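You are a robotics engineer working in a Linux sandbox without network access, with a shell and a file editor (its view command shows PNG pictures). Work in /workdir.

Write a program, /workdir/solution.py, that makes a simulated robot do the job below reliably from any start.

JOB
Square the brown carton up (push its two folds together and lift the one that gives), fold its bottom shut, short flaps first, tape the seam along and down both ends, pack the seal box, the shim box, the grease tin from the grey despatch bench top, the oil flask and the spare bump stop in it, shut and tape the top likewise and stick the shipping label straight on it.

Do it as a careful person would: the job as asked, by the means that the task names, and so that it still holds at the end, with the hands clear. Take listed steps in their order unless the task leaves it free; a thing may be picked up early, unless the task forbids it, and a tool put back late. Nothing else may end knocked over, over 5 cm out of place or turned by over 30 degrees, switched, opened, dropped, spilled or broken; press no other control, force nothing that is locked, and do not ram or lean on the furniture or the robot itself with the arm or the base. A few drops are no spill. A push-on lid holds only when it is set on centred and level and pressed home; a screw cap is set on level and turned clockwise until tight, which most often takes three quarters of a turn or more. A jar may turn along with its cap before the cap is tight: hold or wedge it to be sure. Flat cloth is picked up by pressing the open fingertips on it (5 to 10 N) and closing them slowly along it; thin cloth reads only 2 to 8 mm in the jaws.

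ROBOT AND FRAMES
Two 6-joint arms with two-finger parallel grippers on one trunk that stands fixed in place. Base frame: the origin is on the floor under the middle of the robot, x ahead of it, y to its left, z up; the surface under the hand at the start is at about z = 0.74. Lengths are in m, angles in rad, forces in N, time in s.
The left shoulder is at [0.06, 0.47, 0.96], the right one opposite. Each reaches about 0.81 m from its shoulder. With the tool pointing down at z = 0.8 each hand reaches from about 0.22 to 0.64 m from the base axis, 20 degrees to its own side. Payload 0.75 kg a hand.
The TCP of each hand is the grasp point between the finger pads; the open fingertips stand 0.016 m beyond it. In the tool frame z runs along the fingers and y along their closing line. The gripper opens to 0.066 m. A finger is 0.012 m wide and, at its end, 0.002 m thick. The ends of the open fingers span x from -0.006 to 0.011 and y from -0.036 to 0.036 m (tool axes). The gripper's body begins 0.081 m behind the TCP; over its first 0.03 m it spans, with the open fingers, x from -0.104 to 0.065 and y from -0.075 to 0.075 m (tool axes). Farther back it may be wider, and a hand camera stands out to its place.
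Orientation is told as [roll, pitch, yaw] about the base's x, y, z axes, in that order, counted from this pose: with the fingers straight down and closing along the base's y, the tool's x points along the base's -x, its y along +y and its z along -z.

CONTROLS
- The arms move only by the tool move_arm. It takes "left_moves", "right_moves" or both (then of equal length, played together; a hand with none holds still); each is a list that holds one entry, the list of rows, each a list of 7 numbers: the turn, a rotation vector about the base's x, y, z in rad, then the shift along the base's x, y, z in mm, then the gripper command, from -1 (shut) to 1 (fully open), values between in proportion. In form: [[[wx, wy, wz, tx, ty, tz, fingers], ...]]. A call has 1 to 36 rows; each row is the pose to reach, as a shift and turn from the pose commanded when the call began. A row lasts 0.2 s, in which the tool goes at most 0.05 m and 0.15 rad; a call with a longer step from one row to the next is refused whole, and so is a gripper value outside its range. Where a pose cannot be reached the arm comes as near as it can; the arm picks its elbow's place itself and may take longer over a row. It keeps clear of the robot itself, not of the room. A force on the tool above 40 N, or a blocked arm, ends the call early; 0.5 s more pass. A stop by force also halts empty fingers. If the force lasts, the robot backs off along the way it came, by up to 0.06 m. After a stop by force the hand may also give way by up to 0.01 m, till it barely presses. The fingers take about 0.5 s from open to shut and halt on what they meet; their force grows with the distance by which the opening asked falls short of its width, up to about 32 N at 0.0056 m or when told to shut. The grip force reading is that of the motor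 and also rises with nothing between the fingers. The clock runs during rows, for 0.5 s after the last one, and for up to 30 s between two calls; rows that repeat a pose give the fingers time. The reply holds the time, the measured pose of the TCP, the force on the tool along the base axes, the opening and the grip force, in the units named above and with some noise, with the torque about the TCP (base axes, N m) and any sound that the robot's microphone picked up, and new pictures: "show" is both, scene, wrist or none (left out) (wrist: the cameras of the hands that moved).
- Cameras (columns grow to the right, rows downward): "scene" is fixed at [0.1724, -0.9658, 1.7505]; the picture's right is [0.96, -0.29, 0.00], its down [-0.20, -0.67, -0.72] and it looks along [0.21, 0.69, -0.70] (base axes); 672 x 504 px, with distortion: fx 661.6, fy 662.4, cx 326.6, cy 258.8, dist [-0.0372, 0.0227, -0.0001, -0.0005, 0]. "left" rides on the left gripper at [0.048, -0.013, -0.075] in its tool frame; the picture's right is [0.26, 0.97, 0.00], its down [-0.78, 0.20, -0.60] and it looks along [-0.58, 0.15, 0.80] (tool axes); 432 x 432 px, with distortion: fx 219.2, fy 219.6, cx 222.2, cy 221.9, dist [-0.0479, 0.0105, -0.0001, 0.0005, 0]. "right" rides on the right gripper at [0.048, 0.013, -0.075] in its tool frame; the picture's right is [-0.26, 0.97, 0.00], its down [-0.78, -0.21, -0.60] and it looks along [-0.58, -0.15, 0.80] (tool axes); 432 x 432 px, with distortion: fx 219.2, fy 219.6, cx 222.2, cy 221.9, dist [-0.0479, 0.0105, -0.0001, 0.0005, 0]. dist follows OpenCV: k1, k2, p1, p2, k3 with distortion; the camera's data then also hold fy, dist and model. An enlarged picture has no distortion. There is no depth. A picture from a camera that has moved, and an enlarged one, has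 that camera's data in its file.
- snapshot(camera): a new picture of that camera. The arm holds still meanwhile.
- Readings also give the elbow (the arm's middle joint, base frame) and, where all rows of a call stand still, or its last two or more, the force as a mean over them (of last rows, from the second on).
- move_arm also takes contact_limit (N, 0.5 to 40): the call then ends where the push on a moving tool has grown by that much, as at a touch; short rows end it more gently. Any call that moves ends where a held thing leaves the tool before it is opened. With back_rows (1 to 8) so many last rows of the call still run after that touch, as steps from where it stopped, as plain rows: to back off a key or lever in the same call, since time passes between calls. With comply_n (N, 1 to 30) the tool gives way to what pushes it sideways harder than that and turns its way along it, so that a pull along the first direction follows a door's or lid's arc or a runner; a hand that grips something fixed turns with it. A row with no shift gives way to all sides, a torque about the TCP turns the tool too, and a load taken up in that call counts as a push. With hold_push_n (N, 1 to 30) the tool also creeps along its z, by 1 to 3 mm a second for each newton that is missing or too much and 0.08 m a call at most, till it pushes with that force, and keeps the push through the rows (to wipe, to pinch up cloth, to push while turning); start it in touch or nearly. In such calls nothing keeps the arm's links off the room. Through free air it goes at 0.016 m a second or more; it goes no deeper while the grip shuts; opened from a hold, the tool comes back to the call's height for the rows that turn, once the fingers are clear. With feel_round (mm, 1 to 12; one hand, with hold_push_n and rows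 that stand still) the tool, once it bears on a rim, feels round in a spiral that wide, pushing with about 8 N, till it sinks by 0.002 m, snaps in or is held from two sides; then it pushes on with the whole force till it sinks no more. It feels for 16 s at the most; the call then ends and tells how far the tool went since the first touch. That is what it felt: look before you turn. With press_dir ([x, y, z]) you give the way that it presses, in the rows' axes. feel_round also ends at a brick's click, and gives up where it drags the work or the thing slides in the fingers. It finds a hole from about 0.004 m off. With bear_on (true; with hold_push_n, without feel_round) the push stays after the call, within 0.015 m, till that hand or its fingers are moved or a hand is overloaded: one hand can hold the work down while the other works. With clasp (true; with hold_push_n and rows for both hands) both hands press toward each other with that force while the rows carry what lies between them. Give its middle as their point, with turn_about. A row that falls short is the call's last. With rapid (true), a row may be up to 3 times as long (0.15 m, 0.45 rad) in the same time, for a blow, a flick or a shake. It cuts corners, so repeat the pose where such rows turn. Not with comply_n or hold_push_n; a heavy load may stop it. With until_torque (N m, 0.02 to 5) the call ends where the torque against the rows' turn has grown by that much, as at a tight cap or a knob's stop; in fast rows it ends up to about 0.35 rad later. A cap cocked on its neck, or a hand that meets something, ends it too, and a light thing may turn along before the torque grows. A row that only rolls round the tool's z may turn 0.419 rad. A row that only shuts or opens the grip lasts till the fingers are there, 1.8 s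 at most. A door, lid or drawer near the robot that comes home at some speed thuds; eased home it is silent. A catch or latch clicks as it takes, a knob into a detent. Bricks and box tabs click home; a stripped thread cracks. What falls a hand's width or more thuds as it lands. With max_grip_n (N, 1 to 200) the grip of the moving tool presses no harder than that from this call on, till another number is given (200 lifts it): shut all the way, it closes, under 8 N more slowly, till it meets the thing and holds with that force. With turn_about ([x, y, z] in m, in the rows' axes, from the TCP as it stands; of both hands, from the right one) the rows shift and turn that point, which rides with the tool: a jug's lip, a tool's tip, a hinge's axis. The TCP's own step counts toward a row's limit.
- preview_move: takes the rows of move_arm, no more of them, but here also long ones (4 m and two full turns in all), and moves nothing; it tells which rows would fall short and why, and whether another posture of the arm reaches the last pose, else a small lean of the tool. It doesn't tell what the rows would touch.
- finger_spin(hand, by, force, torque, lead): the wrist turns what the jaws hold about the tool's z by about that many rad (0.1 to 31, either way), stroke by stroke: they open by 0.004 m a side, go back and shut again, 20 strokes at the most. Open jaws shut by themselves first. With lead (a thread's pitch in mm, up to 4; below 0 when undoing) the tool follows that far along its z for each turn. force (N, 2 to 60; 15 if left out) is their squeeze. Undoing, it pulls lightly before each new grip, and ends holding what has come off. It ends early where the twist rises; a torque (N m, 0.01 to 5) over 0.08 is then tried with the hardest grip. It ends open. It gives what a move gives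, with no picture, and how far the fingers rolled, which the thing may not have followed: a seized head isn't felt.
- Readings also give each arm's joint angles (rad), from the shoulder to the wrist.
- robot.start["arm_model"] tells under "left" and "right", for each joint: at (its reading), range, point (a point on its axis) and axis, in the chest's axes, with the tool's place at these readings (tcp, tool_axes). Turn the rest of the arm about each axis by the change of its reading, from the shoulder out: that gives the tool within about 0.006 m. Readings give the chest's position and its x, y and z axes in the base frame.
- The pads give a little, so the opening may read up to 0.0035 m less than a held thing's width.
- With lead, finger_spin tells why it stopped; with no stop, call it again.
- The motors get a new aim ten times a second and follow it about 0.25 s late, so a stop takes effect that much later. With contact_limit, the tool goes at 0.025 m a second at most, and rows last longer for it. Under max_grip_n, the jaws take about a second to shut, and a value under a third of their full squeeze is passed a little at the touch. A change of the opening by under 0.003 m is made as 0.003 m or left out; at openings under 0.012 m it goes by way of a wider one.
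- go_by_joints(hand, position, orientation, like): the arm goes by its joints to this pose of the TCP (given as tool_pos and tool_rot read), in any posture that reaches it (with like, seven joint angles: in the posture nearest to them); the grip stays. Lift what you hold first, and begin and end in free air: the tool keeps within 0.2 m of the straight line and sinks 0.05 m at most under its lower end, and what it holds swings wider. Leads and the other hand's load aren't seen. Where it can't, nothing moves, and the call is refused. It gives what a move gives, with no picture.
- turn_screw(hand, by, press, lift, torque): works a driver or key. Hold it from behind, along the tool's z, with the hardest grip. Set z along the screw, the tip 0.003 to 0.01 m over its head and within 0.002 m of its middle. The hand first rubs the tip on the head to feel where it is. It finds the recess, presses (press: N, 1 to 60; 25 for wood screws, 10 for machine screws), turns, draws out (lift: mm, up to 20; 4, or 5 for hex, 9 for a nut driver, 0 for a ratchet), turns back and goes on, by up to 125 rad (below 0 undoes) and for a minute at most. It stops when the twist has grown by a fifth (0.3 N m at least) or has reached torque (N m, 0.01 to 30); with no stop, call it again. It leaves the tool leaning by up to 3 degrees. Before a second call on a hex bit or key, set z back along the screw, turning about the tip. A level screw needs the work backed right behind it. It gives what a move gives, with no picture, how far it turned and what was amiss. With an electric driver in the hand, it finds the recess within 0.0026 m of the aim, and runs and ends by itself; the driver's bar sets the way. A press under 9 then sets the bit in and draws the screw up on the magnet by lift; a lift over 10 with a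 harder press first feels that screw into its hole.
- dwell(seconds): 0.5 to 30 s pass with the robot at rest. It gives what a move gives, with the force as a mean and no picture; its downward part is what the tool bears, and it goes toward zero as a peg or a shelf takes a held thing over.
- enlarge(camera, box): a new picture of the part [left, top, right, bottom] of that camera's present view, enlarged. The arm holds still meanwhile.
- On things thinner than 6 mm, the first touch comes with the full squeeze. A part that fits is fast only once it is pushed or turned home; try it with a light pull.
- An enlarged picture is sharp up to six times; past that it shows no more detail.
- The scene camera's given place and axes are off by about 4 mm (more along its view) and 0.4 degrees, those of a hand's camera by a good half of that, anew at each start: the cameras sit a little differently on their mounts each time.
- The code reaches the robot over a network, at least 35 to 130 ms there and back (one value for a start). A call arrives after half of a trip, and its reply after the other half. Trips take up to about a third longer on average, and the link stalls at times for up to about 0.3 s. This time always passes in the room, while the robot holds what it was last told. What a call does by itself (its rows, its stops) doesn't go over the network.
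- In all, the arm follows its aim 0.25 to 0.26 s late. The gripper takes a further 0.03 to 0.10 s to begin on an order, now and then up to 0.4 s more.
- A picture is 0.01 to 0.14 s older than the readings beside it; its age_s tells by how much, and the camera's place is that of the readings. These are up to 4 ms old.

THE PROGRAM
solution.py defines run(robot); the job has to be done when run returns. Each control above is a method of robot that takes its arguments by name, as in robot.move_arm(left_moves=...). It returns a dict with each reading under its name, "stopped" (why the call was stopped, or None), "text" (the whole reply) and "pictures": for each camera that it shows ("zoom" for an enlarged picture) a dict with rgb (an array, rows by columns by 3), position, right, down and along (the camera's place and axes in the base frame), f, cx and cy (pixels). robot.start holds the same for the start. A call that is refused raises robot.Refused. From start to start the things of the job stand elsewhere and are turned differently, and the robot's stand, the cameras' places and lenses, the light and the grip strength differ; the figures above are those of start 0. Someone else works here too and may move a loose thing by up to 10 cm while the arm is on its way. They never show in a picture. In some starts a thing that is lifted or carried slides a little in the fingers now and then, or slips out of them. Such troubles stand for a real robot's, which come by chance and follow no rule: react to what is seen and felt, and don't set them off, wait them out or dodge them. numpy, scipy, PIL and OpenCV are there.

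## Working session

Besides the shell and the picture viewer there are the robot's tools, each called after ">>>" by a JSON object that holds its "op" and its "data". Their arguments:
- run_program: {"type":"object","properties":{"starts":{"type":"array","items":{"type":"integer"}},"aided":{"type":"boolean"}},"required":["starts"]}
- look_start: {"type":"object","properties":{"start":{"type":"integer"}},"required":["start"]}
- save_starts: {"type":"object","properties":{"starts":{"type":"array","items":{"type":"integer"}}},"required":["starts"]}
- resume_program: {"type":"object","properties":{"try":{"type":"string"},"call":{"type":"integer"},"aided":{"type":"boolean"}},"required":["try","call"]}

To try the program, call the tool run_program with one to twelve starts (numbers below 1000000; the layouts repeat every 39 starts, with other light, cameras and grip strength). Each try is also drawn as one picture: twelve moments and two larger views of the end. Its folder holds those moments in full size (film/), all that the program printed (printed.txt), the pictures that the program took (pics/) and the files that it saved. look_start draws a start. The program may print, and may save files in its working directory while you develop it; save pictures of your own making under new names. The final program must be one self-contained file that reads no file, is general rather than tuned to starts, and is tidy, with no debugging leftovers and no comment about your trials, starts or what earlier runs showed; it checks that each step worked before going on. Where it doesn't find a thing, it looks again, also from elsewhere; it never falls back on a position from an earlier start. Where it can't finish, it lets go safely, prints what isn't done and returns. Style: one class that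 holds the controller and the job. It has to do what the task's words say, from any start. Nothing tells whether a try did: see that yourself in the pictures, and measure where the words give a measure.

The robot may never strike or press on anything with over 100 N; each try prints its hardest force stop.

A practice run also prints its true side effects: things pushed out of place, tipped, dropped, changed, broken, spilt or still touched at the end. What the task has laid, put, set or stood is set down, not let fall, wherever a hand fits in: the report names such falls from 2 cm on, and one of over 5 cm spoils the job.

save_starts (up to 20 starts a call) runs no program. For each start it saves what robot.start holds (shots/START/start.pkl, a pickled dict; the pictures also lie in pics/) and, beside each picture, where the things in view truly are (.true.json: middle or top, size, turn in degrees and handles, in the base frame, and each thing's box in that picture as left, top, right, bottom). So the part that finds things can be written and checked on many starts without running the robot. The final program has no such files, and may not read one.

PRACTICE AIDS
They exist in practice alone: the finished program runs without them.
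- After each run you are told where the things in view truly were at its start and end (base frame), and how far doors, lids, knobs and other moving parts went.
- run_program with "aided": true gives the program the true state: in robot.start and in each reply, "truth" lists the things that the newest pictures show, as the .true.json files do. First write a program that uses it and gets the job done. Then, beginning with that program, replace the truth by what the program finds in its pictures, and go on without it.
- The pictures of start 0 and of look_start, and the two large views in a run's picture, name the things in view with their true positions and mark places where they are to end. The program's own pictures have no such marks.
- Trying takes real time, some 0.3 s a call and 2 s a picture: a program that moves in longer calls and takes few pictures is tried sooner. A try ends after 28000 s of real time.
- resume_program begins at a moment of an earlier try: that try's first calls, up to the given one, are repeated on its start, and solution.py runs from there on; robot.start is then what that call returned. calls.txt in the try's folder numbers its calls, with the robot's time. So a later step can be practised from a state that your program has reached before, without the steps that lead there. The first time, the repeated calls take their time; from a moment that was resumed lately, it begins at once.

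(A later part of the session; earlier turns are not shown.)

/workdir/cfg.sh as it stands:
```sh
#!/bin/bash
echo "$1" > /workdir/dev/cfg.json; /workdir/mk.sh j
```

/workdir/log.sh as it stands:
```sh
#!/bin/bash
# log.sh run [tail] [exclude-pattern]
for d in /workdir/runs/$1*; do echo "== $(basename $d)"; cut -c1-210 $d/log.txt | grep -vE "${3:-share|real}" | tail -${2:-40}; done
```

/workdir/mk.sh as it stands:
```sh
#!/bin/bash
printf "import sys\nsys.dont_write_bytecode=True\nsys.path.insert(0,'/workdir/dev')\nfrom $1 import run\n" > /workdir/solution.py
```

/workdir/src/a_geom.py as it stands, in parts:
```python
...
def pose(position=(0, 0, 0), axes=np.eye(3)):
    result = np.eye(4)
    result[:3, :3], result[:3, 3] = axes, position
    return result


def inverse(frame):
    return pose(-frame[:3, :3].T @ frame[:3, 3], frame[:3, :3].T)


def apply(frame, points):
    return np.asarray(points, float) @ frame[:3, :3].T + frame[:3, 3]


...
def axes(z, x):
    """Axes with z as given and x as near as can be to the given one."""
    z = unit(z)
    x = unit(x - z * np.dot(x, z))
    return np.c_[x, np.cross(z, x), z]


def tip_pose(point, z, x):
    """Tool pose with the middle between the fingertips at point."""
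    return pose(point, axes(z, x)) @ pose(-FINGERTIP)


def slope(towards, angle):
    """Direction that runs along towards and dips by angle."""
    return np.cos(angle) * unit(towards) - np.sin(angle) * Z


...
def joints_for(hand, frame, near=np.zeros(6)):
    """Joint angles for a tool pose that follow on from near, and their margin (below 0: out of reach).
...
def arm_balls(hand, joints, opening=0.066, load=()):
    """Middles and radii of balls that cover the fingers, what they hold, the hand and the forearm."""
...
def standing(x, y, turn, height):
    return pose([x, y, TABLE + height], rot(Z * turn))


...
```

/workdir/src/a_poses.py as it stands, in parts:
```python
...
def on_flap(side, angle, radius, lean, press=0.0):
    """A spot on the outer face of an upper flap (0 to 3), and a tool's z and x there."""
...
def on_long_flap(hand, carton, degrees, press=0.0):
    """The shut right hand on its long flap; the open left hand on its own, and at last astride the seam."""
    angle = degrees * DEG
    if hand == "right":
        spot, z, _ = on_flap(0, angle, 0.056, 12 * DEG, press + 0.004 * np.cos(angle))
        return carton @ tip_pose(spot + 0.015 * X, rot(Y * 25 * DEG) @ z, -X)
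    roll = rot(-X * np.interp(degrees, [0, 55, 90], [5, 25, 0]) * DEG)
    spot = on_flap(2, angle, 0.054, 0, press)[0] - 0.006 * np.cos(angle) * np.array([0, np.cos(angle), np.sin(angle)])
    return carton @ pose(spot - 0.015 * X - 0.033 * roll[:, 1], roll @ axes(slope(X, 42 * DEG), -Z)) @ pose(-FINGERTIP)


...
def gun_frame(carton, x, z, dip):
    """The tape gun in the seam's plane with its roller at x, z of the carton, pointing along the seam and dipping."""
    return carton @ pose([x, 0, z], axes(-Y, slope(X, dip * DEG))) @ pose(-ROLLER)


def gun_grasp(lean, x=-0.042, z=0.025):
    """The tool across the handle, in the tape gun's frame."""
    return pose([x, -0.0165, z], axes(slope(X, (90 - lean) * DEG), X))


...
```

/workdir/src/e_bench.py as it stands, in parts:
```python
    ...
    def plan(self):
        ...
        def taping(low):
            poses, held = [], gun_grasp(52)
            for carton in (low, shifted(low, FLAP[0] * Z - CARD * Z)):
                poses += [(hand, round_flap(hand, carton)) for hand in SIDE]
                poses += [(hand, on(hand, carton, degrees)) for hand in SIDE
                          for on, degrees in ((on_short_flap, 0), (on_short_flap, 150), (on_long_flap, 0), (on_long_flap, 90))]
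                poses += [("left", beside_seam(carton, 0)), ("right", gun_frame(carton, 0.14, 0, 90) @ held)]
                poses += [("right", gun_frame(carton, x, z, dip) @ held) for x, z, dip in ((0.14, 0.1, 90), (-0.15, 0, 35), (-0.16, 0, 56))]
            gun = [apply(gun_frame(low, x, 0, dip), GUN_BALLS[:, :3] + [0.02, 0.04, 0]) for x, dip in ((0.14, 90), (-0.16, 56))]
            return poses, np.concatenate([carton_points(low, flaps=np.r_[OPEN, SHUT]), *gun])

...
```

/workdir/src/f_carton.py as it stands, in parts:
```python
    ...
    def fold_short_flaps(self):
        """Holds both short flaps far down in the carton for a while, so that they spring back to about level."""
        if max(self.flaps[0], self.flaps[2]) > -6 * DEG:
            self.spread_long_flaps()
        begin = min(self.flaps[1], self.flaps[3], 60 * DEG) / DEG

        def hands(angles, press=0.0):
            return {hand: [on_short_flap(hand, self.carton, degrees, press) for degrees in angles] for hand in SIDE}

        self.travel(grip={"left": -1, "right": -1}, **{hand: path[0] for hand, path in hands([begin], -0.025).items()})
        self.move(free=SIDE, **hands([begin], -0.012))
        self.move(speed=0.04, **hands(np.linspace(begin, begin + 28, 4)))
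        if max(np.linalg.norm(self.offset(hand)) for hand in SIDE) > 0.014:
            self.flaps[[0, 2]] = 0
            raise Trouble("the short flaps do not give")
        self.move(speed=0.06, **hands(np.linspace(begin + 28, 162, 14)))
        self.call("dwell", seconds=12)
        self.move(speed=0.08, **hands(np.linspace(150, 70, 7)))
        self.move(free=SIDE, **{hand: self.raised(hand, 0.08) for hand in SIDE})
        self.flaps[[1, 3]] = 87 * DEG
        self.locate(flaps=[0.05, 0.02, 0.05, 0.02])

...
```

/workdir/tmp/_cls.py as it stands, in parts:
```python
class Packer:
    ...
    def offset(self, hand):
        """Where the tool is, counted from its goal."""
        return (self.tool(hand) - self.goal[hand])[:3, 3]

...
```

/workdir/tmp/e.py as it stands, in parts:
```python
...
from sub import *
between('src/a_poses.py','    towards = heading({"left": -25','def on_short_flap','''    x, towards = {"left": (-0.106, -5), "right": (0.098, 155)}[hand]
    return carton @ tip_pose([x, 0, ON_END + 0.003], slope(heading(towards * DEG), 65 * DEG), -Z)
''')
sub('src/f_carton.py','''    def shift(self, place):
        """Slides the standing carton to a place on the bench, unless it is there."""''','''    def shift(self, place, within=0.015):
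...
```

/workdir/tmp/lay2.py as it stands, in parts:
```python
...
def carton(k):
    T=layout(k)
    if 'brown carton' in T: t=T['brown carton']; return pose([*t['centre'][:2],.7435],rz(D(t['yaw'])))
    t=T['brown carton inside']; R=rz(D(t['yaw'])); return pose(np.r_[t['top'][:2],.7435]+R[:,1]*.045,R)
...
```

```bash
cd /workdir; cat > tmp/t24.py <<'E'
import sys; sys.path.insert(0,'/workdir/dev')
from lab import *
def olf(carton,degrees,dip,x=-.015,press=0):
    angle=degrees*DEG
    roll = rot(-X * np.interp(degrees, [0, 55, 90], [5, 25, 0]) * DEG)
    spot = on_flap(2, angle, 0.054, 0, press)[0] - 0.006 * np.cos(angle) * np.array([0, np.cos(angle), np.sin(angle)])
    return carton @ pose(spot + x * X - 0.033 * roll[:, 1], roll @ axes(slope(X, dip * DEG), -Z)) @ pose(-FINGERTIP)
def gap(L,R,ol,orr,load=()):
    a=arm_balls('left',joints_for('left',L)[0],ol); b=arm_balls('right',joints_for('right',R)[0],orr,load)
    g=(np.linalg.norm(a[0][:,None]-b[0],axis=2)-a[1][:,None]-b[1]); return round(g.min()*1e3),tuple(int(k) for k in np.unravel_index(g.argmin(),g.shape))
C=standing(.363,-.081,-39*DEG,ON_END)
for dip,x in ((42,-.015),(50,-.015),(54,-.015),(54,-.03)):
    print(dip,x,'fold',[gap(olf(C,d,dip,x),on_long_flap('right',C,d),.066,0) for d in (45,70,90)])
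    for lean in (25,52):
        g=gun_grasp(lean); load=[[*apply(inverse(g),b[:3]),b[3]] for b in GUN_BALLS]
        print('   gun',lean,[gap(olf(C,90,dip,x),gun_frame(C,xx,AT_TOP,d)@g,.066,.02,load) for xx,d in ((.1,88),(.04,80),(.05,88))])
E
python3 tmp/t24.py | sed 's/np.float64//g; s/[()]//g'
```

```text
42 -0.015 fold [41, 6, 13, 27, 6, 13, 26, 6, 6]
   gun 25 [90, 12, 1, 34, 12, 1, 43, 12, 1]
   gun 52 [90, 12, 1, 34, 12, 1, 43, 12, 1]
50 -0.015 fold [41, 6, 13, 27, 6, 13, 26, 6, 6]
   gun 25 [82, 1, 20, 21, 1, 18, 43, 12, 1]
   gun 52 [89, 1, 20, 24, 1, 17, 43, 12, 1]
54 -0.015 fold [41, 6, 13, 27, 6, 13, 25, 6, 6]
   gun 25 [74, 1, 20, 13, 1, 18, 41, 1, 18]
   gun 52 [83, 1, 20, 15, 1, 17, 42, 1, 0]
54 -0.03 fold [53, 6, 13, 41, 6, 13, 34, 1, 0]
   gun 25 [84, 1, 20, 23, 1, 18, 54, 1, 18]
   gun 52 [92, 1, 20, 27, 1, 17, 56, 1, 0]
```

```bash
cd /workdir; cat > tmp/e1.py <<'E'
import sys; sys.path.insert(0,'tmp'); from sub import *
sub('src/a_poses.py','spot - 0.015 * X - 0.033 * roll[:, 1], roll @ axes(slope(X, 42 * DEG), -Z)','spot - 0.026 * X - 0.033 * roll[:, 1], roll @ axes(slope(X, 53 * DEG), -Z)')
sub('src/a_poses.py','tip_pose(spot + 0.015 * X, rot(Y * 25','tip_pose(spot + 0.005 * X, rot(Y * 25')
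sub('src/f_carton.py','if max(np.linalg.norm(self.offset(hand)) for hand in SIDE) > 0.014:','if (self.offset("right") - self.offset("left")) @ self.carton[:3, 0] > 0.036:')
sub('src/e_bench.py','((on_short_flap, 0), (on_short_flap, 150), (on_long_flap, 0), (on_long_flap, 90))','((on_short_flap, 0), (on_short_flap, 150), (on_long_flap, 0), (on_long_flap, 55), (on_long_flap, 90))')
E
python3 tmp/e1.py; ./cfg.sh '{"resume":["077_start0","place2"],"fatal":true,"film":["fold_long_flaps","stick_label","take_label"],"verbose":["long2","label"],"r":0.2,"rolls":1}'
```

```text
(no output)
```

>>> {"op": "resume_program", "data": {"try": "077_start0", "call": 558, "aided": true}}

```text
start 0: the program ran to its end; ended at 958 s after 40 calls; force stops 0; side effects: w carton back top is still touched; w carton front top is still touched; w gun is still touched; picture: runs/078_start0/film.png
truly, at the start (base frame, m): brown carton middle [0.384, -0.157, 0.742], turned -57.0 degrees; seal box middle [0.587, 0.26, 0.756], turned -176.0 degrees; brown carton inside top [0.346, -0.181, 0.828], turned -57.0 degrees; shim box middle [0.296, 0.164, 0.751], turned -44.0 degrees; grease tin middle [0.374, 0.075, 0.753], turned -70.0 degrees; oil flask middle [0.383, 0.272, 0.755], turned -150.0 degrees; spare bump stop middle [0.506, 0.104, 0.76], turned -136.0 degrees; shipping label middle [0.638, 0.106, 0.815], turned -61.0 degrees; brown carton left wall middle [0.365, -0.128, 0.749], turned to 2.0 degrees (shut 90.0, open 0.0); brown carton left bottom flap middle [0.289, -0.176, 0.749], turned to 0.0 degrees (shut 90.0, open 0.0); brown carton front bottom flap middle [0.305, -0.208, 0.742], turned to 0.0 degrees (shut 90.0, open 0.0); brown carton left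 top flap middle [0.44, -0.079, 0.749], turned to 0.0 degrees (shut 90.0, open 0.0); brown carton front top flap middle [0.463, -0.107, 0.742], turned to 0.0 degrees (shut 90.0, open 0.0); brown carton back wall middle [0.475, -0.3, 0.752], turned to 178.0 degrees (shut 90.0, open 0.0); brown carton back bottom flap middle [0.396, -0.351, 0.752], turned to 0.0 degrees (shut 90.0, open 0.0); brown carton back top flap middle [0.554, -0.25, 0.752], turned to 0.0 degrees (shut 90.0, open 0.0)
truly, at the end (base frame, m): brown carton middle [0.412, -0.003, 0.792], turned -37.0 degrees; spare bump stop middle [0.404, -0.028, 0.795], turned -152.0 degrees; shipping label middle [0.638, 0.106, 0.815], turned -61.0 degrees; brown carton front top flap middle [0.386, -0.037, 0.846], turned to 86.7 degrees (shut 90.0, open 0.0); brown carton left top flap middle [0.3, -0.025, 0.839], turned to 89.6 degrees (shut 90.0, open 0.0); brown carton back top flap middle [0.338, -0.11, 0.845], turned to 87.9 degrees (shut 90.0, open 0.0); red tape gun middle [0.537, -0.228, 1.06], turned -129.0 degrees; brown carton right top flap middle [0.424, -0.122, 0.839], turned to 89.7 degrees (shut 90.0, open 0.0); brown carton left wall middle [0.265, 0.0, 0.792], turned to 88.0 degrees (shut 90.0, open 0.0); brown carton back wall middle [0.311, -0.145, 0.792], turned to 92.0 degrees (shut 90.0, open 0.0); brown carton back bottom flap middle [0.338, -0.11, 0.742], turned to 90.0 degrees (shut 90.0, open 0.0); brown carton right bottom flap middle [0.424, -0.122, 0.745], turned to 89.7 degrees (shut 90.0, open 0.0); brown carton right wall middle [0.459, -0.148, 0.792], turned to 88.0 degrees (shut 90.0, open 0.0); leaflet middle [0.764, -0.194, 0.873], turned -85.0 degrees; label feeder middle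 [0.661, 0.119, 0.777], turned -61.0 degrees
truly, parts that move: brown carton left wall turns from 90 (shut) to 0 (open) degrees: 2 at the start, 2 to 88.1 on the way, 88 at the end; brown carton left bottom flap turns from 90 (shut) to 0 (open) degrees: 0 at the start, 0 to 90 on the way, 89.7 at the end; brown carton front bottom flap turns from 90 (shut) to 0 (open) degrees: 0 at the start, 0 to 90.1 on the way, 90 at the end; brown carton left top flap turns from 90 (shut) to 0 (open) degrees: 0 at the start, 0 to 146.7 on the way, 89.6 at the end; brown carton front top flap turns from 90 (shut) to 0 (open) degrees: 0 at the start, -23.6 to 86.7 on the way, 86.7 at the end; brown carton back wall turns from 90 (shut) to 0 (open) degrees: 178 at the start, 91.9 to 178 on the way, 92 at the end; brown carton back bottom flap turns from 90 (shut) to 0 (open) degrees: 0 at the start, 0 to 90.2 on the way, 90 at the end; brown carton back top flap turns from 90 (shut) to 0 (open) degrees: 0 at the start, -18.3 to 87.9 on the way, 87.9 at the end
```

```bash
cd /workdir; ./log.sh 078 150 'share|real|tips' 
```

```text
== 078_start0
[561 910]   fold_long_flaps 0.1921 L [0.384 0.001 0.913] e[-1. -1.  0.] F[-5  9  1] o0.0659 R [ 0.301 -0.181  0.91 ] e[-0. -1. -1.] F[-6 -5 -1] o0.0000
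[562 910]    film TRUE [ 0.359 -0.075  0.792] -38.2 z [ 0.  0. -1.] th88 b[90 ? 90 ?] t[-10 87 -4 89]
[563 913]   fold_long_flaps 0.0926 L [ 0.372 -0.03   0.913] e[22. 14.  4.] F[2 5 8] o0.0659 R [ 0.343 -0.13   0.898] e[-0. -3. -0.] F[-10 -12   3] o0.0000
[564 913]    film TRUE [ 0.362 -0.074  0.792] -37.2 z [-0. -0. -1.] th88 b[? ? 90 ?] t[27 89 44 89]
[565 916]   fold_long_flaps 0.0461 L [ 0.356 -0.056  0.872] e[21.  5. 12.] F[2 6 7] o0.0659 R [ 0.355 -0.113  0.865] e[2. 1. 5.] F[1 0 8] o0.0004
[566 916]    film TRUE [ 0.362 -0.074  0.791] -37.3 z [-0.01 -0.01 -1.  ] th88 b[? ? 90 ?] t[73 90 84 89]
[567 917]   fold_long_flaps 0.0448 L [ 0.353 -0.057  0.863] e[18.  5. 12.] F[ 4  0 10] o0.0659 R [ 0.355 -0.113  0.862] e[1. 1. 3.] F[-3 -3  5] o0.0000
[568 917]    film TRUE [ 0.362 -0.074  0.792] -37.2 z [-0.  0. -1.] th88 b[90 ? 90 ?] t[84 90 87 90]
[569 919]   fold_long_flaps 0.1464 L [ 0.353 -0.057  0.863] e[18.  5. 11.] F[ 4  2 10] o0.0659 R [ 0.373 -0.155  0.98 ] e[0. 1. 2.] F[-1  0 -6] o0.0000
[570 919]    film TRUE [ 0.362 -0.073  0.792] -37.1 z [-0.    0.01 -1.  ] th88 b[90 ? ? 90] t[85 90 87 90]
[571 920] CK long2 571
[577 931] find tape gun [ 0.558 -0.54 ] 8 err [ 3. -6.] 0 
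[580 934] find tape gun [ 0.559 -0.54 ] 8 err [ 4. -6.] 0 
[584 943] CK gun2 584
[598 958] RECOVER the tape gun was not seen in the hand ['attempt', 'sight_gun']
[598 958] L [ 0.352 -0.057  0.862] e[17.  5. 10.] F[4 1 9] o0.0659 R [ 0.536 -0.213  1.096] e[ 3. -2. -2.] F[-6 -2 -5] o0.0218
```

```bash
cd /workdir; ls; wc src/*; cat dev/cfg.json; ./log.sh 078 40
```

```text
cfg.sh
dev
log.sh
mk.sh
pics
res.sh
runs
shots
solution.py
src
start0
tmp
tools_montage.py
  347  2285 16025 src/a_geom.py
  146  1212  7385 src/a_poses.py
  230  1473 11827 src/b_vision.py
  188  1079 10276 src/c_motion.py
  188  1289 10747 src/d_look.py
  271  1961 16693 src/e_bench.py
  244  1561 14479 src/f_carton.py
   88   563  5166 src/g_tape.py
  123   462  5731 src/h_job.py
 1825 11885 98329 total
{"resume":["077_start0","place2"],"fatal":true,"film":["fold_long_flaps","stick_label","take_label"],"verbose":["long2","label"],"r":0.2,"rolls":1}
== 078_start0
[561 910]   fold_long_flaps 0.1921 L [0.384 0.001 0.913] e[-1. -1.  0.] F[-5  9  1] o0.0659 R [ 0.301 -0.181  0.91 ] e[-0. -1. -1.] F[-6 -5 -1] o0.0000
[562 910]    film TRUE [ 0.359 -0.075  0.792] -38.2 z [ 0.  0. -1.] th88 b[90 ? 90 ?] t[-10 87 -4 89]
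[562 910]       tips [ -20.  -74. -106.] [  11.  116. -104.]
[563 913]   fold_long_flaps 0.0926 L [ 0.372 -0.03   0.913] e[22. 14.  4.] F[2 5 8] o0.0659 R [ 0.343 -0.13   0.898] e[-0. -3. -0.] F[-10 -12   3] o0.0000
[564 913]    film TRUE [ 0.362 -0.074  0.792] -37.2 z [-0. -0. -1.] th88 b[? ? 90 ?] t[27 89 44 89]
[564 913]       tips [ -11.  -36. -108.] [ 10.  53. -93.]
[565 916]   fold_long_flaps 0.0461 L [ 0.356 -0.056  0.872] e[21.  5. 12.] F[2 6 7] o0.0659 R [ 0.355 -0.113  0.865] e[2. 1. 5.] F[1 0 8] o0.0004
[566 916]    film TRUE [ 0.362 -0.074  0.791] -37.3 z [-0.01 -0.01 -1.  ] th88 b[? ? 90 ?] t[73 90 84 89]
[566 916]       tips [ -7. -10. -66.] [ 10.  32. -60.]
[567 917]   fold_long_flaps 0.0448 L [ 0.353 -0.057  0.863] e[18.  5. 12.] F[ 4  0 10] o0.0659 R [ 0.355 -0.113  0.862] e[1. 1. 3.] F[-3 -3  5] o0.0000
[568 917]    film TRUE [ 0.362 -0.074  0.792] -37.2 z [-0.  0. -1.] th88 b[90 ? 90 ?] t[84 90 87 90]
[568 917]       tips [ -9.  -8. -58.] [ 10.  32. -57.]
[569 919]   fold_long_flaps 0.1464 L [ 0.353 -0.057  0.863] e[18.  5. 11.] F[ 4  2 10] o0.0659 R [ 0.373 -0.155  0.98 ] e[0. 1. 2.] F[-1  0 -6] o0.0000
[570 919]    film TRUE [ 0.362 -0.073  0.792] -37.1 z [-0.    0.01 -1.  ] th88 b[90 ? ? 90] t[85 90 87 90]
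[570 919]       tips [ -9.  -8. -57.] [  49.   54. -176.]
[571 920] CK long2 571
[577 931] find tape gun [ 0.558 -0.54 ] 8 err [ 3. -6.] 0 
[580 934] find tape gun [ 0.559 -0.54 ] 8 err [ 4. -6.] 0 
[584 943] CK gun2 584
[598 958] RECOVER the tape gun was not seen in the hand ['attempt', 'sight_gun']
[598 958] L [ 0.352 -0.057  0.862] e[17.  5. 10.] F[4 1 9] o0.0659 R [ 0.536 -0.213  1.096] e[ 3. -2. -2.] F[-6 -2 -5] o0.0218
```

```bash
cd /workdir; cat src/g_tape.py
```

```text
    # ------------------------------------------------------------ taping

    def take_gun(self):
        def choose(place):
            blocks = self.around("tape gun")
            return max((gun_grasp(lean) for lean in (40, 35, 30, 25, 20)), key=lambda grasp: self.merit("right", place @ grasp, blocks))

        self.spot("tape gun")
        self.pick("tape gun", "right", choose, 200)
        self.gun_picked = self.places["tape gun"] @ inverse(self.held["right"][1])
        if not self.holds("right"):
            self.release("right", 0.02)
            raise Trouble("the tape gun was not gripped")
        self.move(speed=0.08, free=["right"], right=self.raised("right", 0.2))
        self.held["right"] = "tape gun", inverse(gun_grasp(46))

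    def sight_gun(self):
        """Holds the tape gun over the carton's far end, and sees how it has come to sit in the fingers."""
        for x, z in ((0.16, 0.105), (0.13, 0.095), (0.18, 0.12)):
            grasp = inverse(self.held["right"][1])
            self.travel(right=leaned("right", gun_frame(self.carton, x, z, 90) @ grasp))
            views, tool = [self.picture("left"), self.picture("scene")], self.tool("right")
            x, share = fit_shape(views, [self.eye(view) for view in views], lambda x: tape_boxes(tool @ inverse(nudged(grasp, x))),
                                 ("tape", "red"), [0.008, 0.002, 0.005, 0.01, 0.25, 0.01])
            if share > 0.5:
                self.held["right"] = "tape gun", inverse(nudged(grasp, x))
                return share
        raise Trouble("the tape gun was not seen in the hand")

    def return_gun(self):
        """Lays the tape gun back; its head comes down first and turns it level in the fingers."""
        self.travel(right=leaned("right", shifted(self.gun_picked, 0.12 * Z)))
        self.move(free=["right"], right=shifted(self.gun_picked, 0.06 * Z))
        self.move(speed=0.03, right=self.gun_picked)
        self.held["right"] = "tape gun", inverse(self.gun_picked) @ self.places["tape gun"]
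        self.release("right", 0.022)
        self.move(free=["right"], right=[self.back_off("right", 0.025), shifted(self.back_off("right", 0.025), 0.12 * Z)])

    def roll(self, *stations, speed=0.04):
        """Takes the gun's roller through stations (x, z, dip, push along x, push along z) of the carton; gives where it got to."""
        gun = self.held["right"][1]
        self.move(speed=speed, right=[pressed("right", gun_frame(self.carton, x + 0.001 * along, z + 0.0005 * up, dip) @ inverse(gun),
                                              self.carton[:3, :3] @ [along, 0, up], apply(gun, ROLLER))
                                      for x, z, dip, along, up in stations])
        return apply(inverse(self.carton) @ self.tool("right") @ gun, ROLLER)

    def tape_far_end(self):
        """Rolls the tape up the far end, feeling for the edge, and on to the top."""
        self.move(speed=0.04, left=on_long_flap("left", self.carton, 90, 0.028))
        self.roll((AT_END + 0.022, AT_TOP + 0.025, 90, 0, 0), (AT_END + 0.018, 0, 90, 0, 0), speed=0.08)
        self.rest_free(["right"])
        self.roll((AT_END + 0.005, 0, 90, 0, 0), (AT_END, 0, 90, -5, 0), speed=0.025)
        wall = self.roll((AT_END, 0.045, 90, -5.5, 0))[0]
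        for z in np.arange(-0.004, 0.03, 0.005):
            x = self.roll((AT_END, AT_TOP + z, 90, -5.5, 0), speed=0.03)[0]
            if x < wall - 0.01:
                break
        else:
            raise Trouble("the roller did not get over the far edge")
        if self.roll((x - 0.005, AT_TOP, 88, -3, -7), (0.04, AT_TOP, 80, -1, -9))[0] > 0.075:
            raise Trouble("the roller does not run along the seam")

    def tape_near_end(self):
        """Rolls the tape on along the seam and down the near end, and cuts it there."""
        level = self.roll((-0.03, AT_TOP, 60, -1, -8), (-0.08, AT_TOP, 36, -1, -8), (-0.1, AT_TOP, 35, -1, -8))[2]
        for x in np.arange(-0.12, -0.165, -0.005):
            x, _, z = self.roll((x, AT_TOP, 35, -1, -7), speed=0.03)
            if z < level - 0.01:
                break
        else:
            raise Trouble("the roller did not get over the near edge")
        self.roll((x, 0.038, 35, 1.5, 0), (x + 0.003, 0.036, 35, 7, 0), speed=0.03)
        self.roll((x + 0.003, 0, 35, 7, 0))
        self.roll((x + 0.003, 0, 56, 4, 0))
        self.roll((-0.16, 0, 56, 0, 0), (-0.17, 0.12, 56, 0, 0), speed=0.06)
        self.rest_free(["right"])

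    def run_tape(self):
        """Tapes the seam and both ends, while the left hand holds the carton: astride the seam, then beside it."""
        carton = self.carton
        self.tape_far_end()
        lifted = on_long_flap("left", carton, 90, -0.012)
        self.move(speed=0.06, free=["left"], left=[lifted, shifted(lifted, carton[:3, :3] @ [-0.02, 0, 0.028])])
        self.move(free=["left"], left=beside_seam(carton, -0.025))
        self.move(speed=0.05, left=beside_seam(carton, 0.024))
        self.tape_near_end()
        self.move(speed=0.06, free=["left"], left=[beside_seam(carton, -0.012), leaned("left", shifted(beside_seam(carton, 0), 0.08 * Z + 0.05 * carton[:3, 1]))])
```

```bash
cd /workdir; cat src/a_geom.py
```

```text
from contextlib import suppress
from itertools import islice, product

import cv2
import numpy as np
from scipy.ndimage import map_coordinates
from scipy.spatial.transform import Rotation

X, Y, Z = np.eye(3)
DEG = np.pi / 180
CUBE = np.array(list(np.ndindex(2, 2, 2))) * 2.0 - 1
TABLE = 0.74
SIDE = {"left": 1, "right": -1}
CAMERAS = ("left", "right", "scene")
OTHER = {"left": "right", "right": "left"}
RAMP = 0.006 * np.arange(15)
JOINT_LOW = np.array([-3.05, -1.815, 0.035, -3.05, 0.2, -3.05])
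JOINT_HIGH = np.array([3.05, 1.22, 3.106, 3.05, 2.199, 3.05])
STIFFNESS = np.array([50, 250, 260, 75, 250, 8.6])
TOOL_DOWN = np.diag([-1.0, 1.0, -1.0])
FINGERTIP = np.array([0.0025, 0.0, 0.016])
FINGER_EDGES = np.array([[0.0104, 0.0412, 0.004], [0.0086, 0.0332, 0.016], [-0.0017, 0.0332, 0.016], [-0.0038, 0.0332, 0.004]])
FINGER_HULL = np.array([[x, y, z] for z, xs, ys in ((0.018, (-0.004, 0.011), (-0.002, 0.005)), (-0.042, (-0.027, 0.027), (-0.002, 0.03)),
                                                    (-0.068, (-0.027, 0.027), (0, 0.03))) for x in xs for y in ys])
FINGER_BALLS = [(0.001, 0.011, 0.005), (0.004, -0.004, 0.01), (0.007, -0.024, 0.016), (0.011, -0.048, 0.022)]

# Carton: inner length and width, card thickness, and for the long and the short sides the
# crease's distance from the walls' middle and the flap's length.
LENGTH, WIDTH, CARD = 0.24, 0.17, 0.0035
CREASE, FLAP, SLOT = (0.051, 0.047), (0.085, 0.086), 0.004
ON_FLAPS, ON_END = CREASE[0] + FLAP[0], CREASE[0] + CARD
OPEN, SHUT = np.zeros(4), np.full(4, np.pi / 2)
LABEL_Y = 0.038

# Each item's place in the carton, clear of the short flaps' sweep, and the hand's lean (degrees) that lets it in.
SLOTS = {"seal box": ((-0.005, -0.04, 0), 16), "shim box": ((0.08, -0.04, 0), 36), "grease tin": ((-0.005, -0.04, 0.03), 24),
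         "oil flask": ((0, 0.04, 0), 10), "spare bump stop": ((0, 0.04, 0.028), 20)}

# The tape gun in its own frame (x along the handle, z along the roll's axle): its roller, and balls that cover it.
ROLLER = np.array([0.1415, -0.05, 0.029])
AT_END, AT_TOP = LENGTH / 2 + CARD + 0.012, ON_END + 0.012
GUN_BALLS = np.array([[0.036, 0.01, 0.029, 0.056], [*ROLLER, 0.028], [0.1, -0.03, 0.029, 0.03], [-0.14, -0.0165, 0.029, 0.02]])

# Ranges of hue and saturation, and the least brightness against the bench.
COLOURS = {"card": ((24, 42), (0.2, 0.52), 0.15), "tape": ((20, 35.5), (0.53, 0.84), 0.3),
           "orange": ((13, 28), (0.5, 2), 0.3), "red": ((-14, 11), (0.22, 2), 0.4), "green": ((120, 165), (0.17, 2), 0.25),
           "blue": ((208, 236), (0.2, 2), 0.6), "grey": ((-99, 399), (-1, 0.14), 0.66)}

# Patterns of things seen from above. A part is a colour map, a weight, a shape and the holes in that shape;
# a shape is a disc (x, y, radius) or a rectangle (x, y, half length, half width).
BLANK = [("card", 1, (0, 0, 0.205, 0.136)), ("card", -0.7, (0, 0, 0.245, 0.176), (0, 0, 0.205, 0.136))]
BOARD = [("light", 4, (0.006, 0, 0.006, 0.21)), ("light", -3, (-0.006, 0, 0.006, 0.21)), ("grey", 2, (-0.006, 0, 0.006, 0.21)),
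         ("light", 1, (0.04, 0, 0.04, 0.21))]


def striped_box(colour, length, width):
    box, stripe = (0, 0, length, width), (0, 0.74 * width, length, 0.26 * width)
    white, around = (0, -0.26 * width, length, 0.74 * width), (0, -0.26 * width - 0.004, length + 0.006, 0.74 * width + 0.002)
    return [(colour, 1, stripe), (colour, -1, (0, 0.74 * width, length + 0.008, 0.26 * width + 0.008), stripe),
            ("light", 0.7, white), ("light", -0.7, around, box), (colour, -1, around)]


# Things on the bench: half length, half width, height and pattern.
THINGS = {
    "seal box": (0.0375, 0.025, 0.032, striped_box("blue", 0.0375, 0.025)),
    "shim box": (0.0275, 0.02, 0.022, striped_box("red", 0.0275, 0.02)),
    "grease tin": (0.0255, 0.0255, 0.026, [("green", 1.4, (0, 0, 0.0255), (0, 0, 0.019)), ("green", -0.6, (0, 0, 0.011)),
                                           ("green", -0.7, (0, 0, 0.031), (0, 0, 0.0255))]),
    "oil flask": (0.047, 0.022, 0.03, [("blue", 1, (-0.011, 0, 0.036, 0.022), (-0.011, 0, 0.029, 0.015)),
                                       ("blue", -0.5, (-0.011, 0, 0.028, 0.014)), ("dark", 0.3, (0.04, 0, 0.006, 0.009)),
                                       ("blue", -0.5, (-0.011, 0, 0.042, 0.028), (-0.011, 0, 0.036, 0.022))]),
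    "spare bump stop": (0.022, 0.022, 0.04, [("orange", 1, (0, 0, 0.019), (0, 0, 0.007)), ("orange", -0.6, (0, 0, 0.03), (0, 0, 0.022)),
                                             ("light", -0.1, (0, 0, 0.006)), ("light", 0.1, (0, 0, 0.018), (0, 0, 0.007)),
                                             ("dark", 0.3, (0, 0, 0.006)), ("dark", -0.3, (0, 0, 0.018), (0, 0, 0.007))]),
    "label": (0.057, 0.038, 0.075, [("light", 1.3, (0, 0, 0.057, 0.038), (0, 0, 0.05, 0.031)),
                                    ("light", -1.3, (0, 0, 0.064, 0.045), (0, 0, 0.057, 0.038)),
                                    ("dark", 0.4, (0.025, 0, 0.056, 0.058), (0, 0, 0.06, 0.04))]),
    "tape gun": (0.1535, 0.0625, 0.05, [("red", 0.5, (0.036, 0.01, 0.037)), ("red", -0.4, (0.036, 0.01, 0.05), (0.036, 0.01, 0.038)),
                                        ("red", 0.7, (-0.089, -0.0165, 0.064, 0.0105)),
                                        ("red", -0.7, (-0.093, -0.0165, 0.068, 0.018), (-0.089, -0.0165, 0.064, 0.0105))]),
}


class Trouble(Exception):
    """A step of the job cannot be finished."""


# ---------------------------------------------------------------- geometry


def rot(vector):
    return cv2.Rodrigues(np.asarray(vector, float))[0]


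def rotvec(matrix):
    return Rotation.from_matrix(matrix[:3, :3]).as_rotvec()


def unit(vector):
    return np.asarray(vector, float) / np.linalg.norm(vector)


def wrap(angle, period=2 * np.pi):
    return (angle + period / 2) % period - period / 2


def heading(angle):
    return np.array([np.cos(angle), np.sin(angle), 0.0])


def bearing(vector):
    return np.arctan2(vector[1], vector[0])


def pose(position=(0, 0, 0), axes=np.eye(3)):
    result = np.eye(4)
    result[:3, :3], result[:3, 3] = axes, position
    return result


def inverse(frame):
    return pose(-frame[:3, :3].T @ frame[:3, 3], frame[:3, :3].T)


def apply(frame, points):
    return np.asarray(points, float) @ frame[:3, :3].T + frame[:3, 3]


def shifted(frame, step):
    return pose(step) @ frame


def turned(frame, vector, about):
    return pose(about - rot(vector) @ about, rot(vector)) @ frame


def nudged(frame, change):
    """The frame shifted by change[:3] and turned in its place by change[3:]."""
    return pose(frame[:3, 3] + change[:3], rot(change[3:]) @ frame[:3, :3])


def difference(start, end):
    return np.r_[end[:3, 3] - start[:3, 3], rotvec(end[:3, :3] @ start[:3, :3].T)]


def blend(start, end, share):
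    return nudged(start, difference(start, end) * share)


def axes(z, x):
    """Axes with z as given and x as near as can be to the given one."""
    z = unit(z)
    x = unit(x - z * np.dot(x, z))
    return np.c_[x, np.cross(z, x), z]


def tip_pose(point, z, x):
    """Tool pose with the middle between the fingertips at point."""
    return pose(point, axes(z, x)) @ pose(-FINGERTIP)


def slope(towards, angle):
    """Direction that runs along towards and dips by angle."""
    return np.cos(angle) * unit(towards) - np.sin(angle) * Z


# ---------------------------------------------------------------- arms


def shoulder(hand):
    return np.array([0.06, 0.47 * SIDE[hand], 0.96])


def chain(hand, joints):
    """Tool pose, elbow and wrist for the six joint angles."""
    turn = -SIDE[hand] * Z
    upper = rot(turn * joints[0]) @ rot(Y * joints[1])
    fore = upper @ rot(Y * joints[2])
    tool = fore @ rot(turn * joints[3]) @ rot(Y * joints[4]) @ rot(turn * joints[5])
    elbow = shoulder(hand) + upper @ [0.06, 0, 0.3]
    wrist = elbow + 0.3 * fore[:, 2]
    return pose(wrist + 0.2 * tool[:, 2], tool), elbow, wrist


def forward(hand, joints):
    return chain(hand, joints)[0]


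def lag(hand, joints, way):
    """How far the soft joints trail their command, by weight and by friction, when turning that way."""

    def height(angles):
        tool, elbow, wrist = chain(hand, angles)
        return 0.3 * elbow[2] + 0.3 * wrist[2] + 0.4 * tool[2, 3]

    weight = np.array([height(joints + step) - height(joints) for step in 1e-4 * np.eye(6)]) / 1e-4
    friction = np.abs(weight) * [0, 0.029, 0.022, 0.02, 0, 0] + [0.0022, 0.0028, 0.003, 0.002, 0.004, 0.002]
    return weight * [0, 0.052, 0.037, 0.1, 0.04, 0] + way * friction


def joints_for(hand, frame, near=np.zeros(6)):
    """Joint angles for a tool pose that follow on from near, and their margin (below 0: out of reach).

    The wrist is always bent the same way, so that it never has to pass through straight.
    """
    sign = -SIDE[hand]
    wrist = frame[:3, 3] - 0.2 * frame[:3, 2] - shoulder(hand)
    upper, crook, reach = np.hypot(0.06, 0.3), np.arctan2(0.06, 0.3), np.linalg.norm(wrist)
    bend = np.arccos(np.clip((reach**2 - upper**2 - 0.09) / (0.6 * upper), -1, 1))
    lean = np.arctan2(np.hypot(*wrist[:2]), wrist[2]) - np.arctan2(0.3 * np.sin(bend), upper + 0.3 * np.cos(bend))
    rest = (rot(Z * bearing(wrist)) @ rot(Y * (lean + bend))).T @ frame[:3, :3]
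    joints = np.array([sign * bearing(wrist), lean - crook, bend + crook, sign * bearing(rest[:, 2]),
                       np.arccos(np.clip(rest[2, 2], -1, 1)), sign * bearing(rest[2] * [-1, 1, 0])])
    joints[[3, 5]] = near[[3, 5]] + wrap(joints[[3, 5]] - near[[3, 5]])
    return joints, min((joints - JOINT_LOW).min(), (JOINT_HIGH - joints).min(), 10 * (0.603 - reach))


def pressed(hand, frame, force, point=FINGERTIP):
    """The pose to aim at so that the soft arm, held up at frame, pushes with this force at a point of the tool."""
    joints = joints_for(hand, frame)[0]
    levers = [apply(forward(hand, joints + step), point) - apply(frame, point) for step in 1e-4 * np.eye(6)]
    return forward(hand, joints + np.array(levers) @ force / 1e-4 / STIFFNESS)


def leaned(hand, frame):
    """The pose, leaned about its TCP towards the shoulder as far as the arm's length asks."""
    for _ in range(45):
        if np.linalg.norm(apply(frame, -0.2 * Z) - shoulder(hand)) <= 0.585 and joints_for(hand, frame)[0][1] < 1.17:
            break
        frame = nudged(frame, np.r_[0, 0, 0, 2 * DEG * unit(np.cross(shoulder(hand) - frame[:3, 3], frame[:3, 2]))])
    return frame


def room(hand, frames):
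    """The arm's least margin on a way through these poses."""
    joints, least = joints_for(hand, frames[0])
    for start, end in zip(frames, frames[1:]):
        for share in (0.25, 0.5, 0.75, 1):
            joints, margin = joints_for(hand, blend(start, end, share), joints)
            least = min(least, margin)
    return least


def arm_balls(hand, joints, opening=0.066, load=()):
    """Middles and radii of balls that cover the fingers, what they hold, the hand and the forearm."""
    tool, elbow, wrist = chain(hand, joints)
    balls = [*load, [0.052, 0, -0.08, 0.022], [-0.095, 0, -0.113, 0.028], [-0.055, 0, -0.113, 0.028],
             [-0.012, 0, -0.115, 0.034], [0, 0, -0.17, 0.034], [0, 0, -0.21, 0.042]]
    for y in (-1, 1):
        balls += [[0.0025, y * (opening / 2 + out), z, radius] for out, z, radius in FINGER_BALLS]
        balls += [[0, y * 0.062, -0.082, 0.02], [0, y * 0.025, -0.082, 0.02]]
    balls = np.array(balls)
    return np.r_[apply(tool, balls[:, :3]), np.linspace(wrist, elbow, 7)[1:]], np.r_[balls[:, 3], [0.045] * 6]


def block_gap(block, points):
    """Distances of points from a block (its frame and half sizes), below 0 inside it."""
    beyond = np.abs(apply(inverse(block[0]), points)) - block[1]
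    return np.linalg.norm(np.maximum(beyond, 0), axis=-1) + np.minimum(beyond.max(axis=-1), 0)


def board(foot, half_width):
    """The block behind the face of the leaflet's board, which leans back from its foot."""
    return foot @ pose(axes=rot(Y * 36 * DEG)) @ pose([0.15, 0, 0.165]), [0.15, half_width, 0.165]


# ---------------------------------------------------------------- carton


def carton_panels(frame, corner=np.pi / 2, flaps=np.zeros(8)):
    """Middles, axes and half sizes of the four walls, the four upper and the four lower flaps.

    The frame lies in the middle of the walls, x along the long ones and z along the creases between
    them. Each group runs -y, +x, +y, -x. Corner is the angle between the walls, 0 when flat.
    """
    across = np.array([np.cos(corner), np.sin(corner), 0.0])
    middles, turns, halves = np.zeros((12, 3)), np.zeros((12, 3, 3)), np.zeros((12, 3))
    for i in range(4):
        sign, short = (1 if i < 2 else -1), i % 2
        along, size = (sign * across, WIDTH) if short else (sign * X, LENGTH)
        foot = sign * X * LENGTH / 2 if short else -sign * across * WIDTH / 2
        out = np.array([along[1], -along[0], 0.0])
        middles[i], turns[i], halves[i] = foot + out * CARD / 2, [along, Z, out], [size / 2, CREASE[short], CARD / 2]
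        for k, up in ((4 + i, Z), (8 + i, -Z)):
            cos, sin = np.cos(flaps[k - 4]), np.sin(flaps[k - 4])
            run, face = cos * up - sin * out, cos * out + sin * up
            middles[k] = foot + up * CREASE[short] + run * FLAP[short] / 2 + face * CARD / 2
            turns[k], halves[k] = [along, run, face], [size / 2 - SLOT, FLAP[short] / 2, CARD / 2]
    return apply(frame, middles), turns @ frame[:3, :3].T, halves


def lying(fold, corner):
    """The carton's frame when it lies on a long wall whose left fold is at this frame on the bench."""
    return fold @ pose([(LENGTH + WIDTH * np.cos(corner)) / 2, 0, CARD + WIDTH / 2 * np.sin(corner)], np.c_[X, Z, -Y])


def standing(x, y, turn, height):
    return pose([x, y, TABLE + height], rot(Z * turn))


def corners(boxes):
    middles, turns, halves = boxes
    return middles[:, None] + (CUBE * halves[:, None]) @ turns


def grounded(frame, corner, flaps):
    """The carton's frame, raised or lowered until the carton rests on the bench."""
    return shifted(frame, (TABLE - corners(carton_panels(frame, corner, flaps))[..., 2].min()) * Z)


def carton_block(frame, corner, flaps):
    points = corners(carton_panels(np.eye(4), corner, flaps)).reshape(-1, 3)
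    return frame @ pose((points.max(axis=0) + points.min(axis=0)) / 2), np.ptp(points, axis=0) / 2


def carton_points(frame, corner=np.pi / 2, flaps=np.zeros(8)):
    """Points spread over all the carton's panels."""
    middles, turns, halves = carton_panels(frame, corner, flaps)
    spots = np.array([[x, y, 0] for x in np.linspace(-1, 1, 7) for y in (-1, 0, 1)])
    return (middles[:, None] + (spots * halves[:, None]) @ turns).reshape(-1, 3)


def thing_block(name, place):
    """The block that a thing takes up; the label's block is that of its feeder."""
    length, width, height, _ = THINGS[name]
    if name == "label":
        return place @ pose([0.0135, 0, height / 2]), np.array([0.072, 0.062, height / 2])
    return place @ pose(height / 2 * Z), np.array([length, width, height / 2])


def tape_boxes(gun):
    """Middles, axes and half sizes of boxes that make up the gun's roll and the tape that runs to its roller."""
    frames = [gun @ pose([0.036, 0.01, 0.029], rot(Z * angle)) for angle in np.arange(6) * np.pi / 6]
    frames = np.array(frames + [gun @ pose([0.106, -0.011, 0.029], rot(-Z * 62 * DEG)), gun @ pose(ROLLER)])
    halves = [[0.0516, 0.0138, 0.024]] * 6 + [[0.052, 0.001, 0.024], [0.011, 0.011, 0.024]]
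    return frames[:, :3, 3], frames[:, :3, :3].transpose(0, 2, 1), np.array(halves)


def thing_balls(name):
    """Balls that cover a thing, in its own frame."""
    length, width, height, _ = THINGS[name]
    return GUN_BALLS if name == "tape gun" else [[x * (length - width), 0, height / 2, 1.3 * width] for x in (-1, 1)]


def slid(frame, change):
    """The frame shifted over the bench by change[:2] and turned about the upright by change[2]."""
    return nudged(frame, np.r_[change[:2], 0, 0, 0, change[2]])
```

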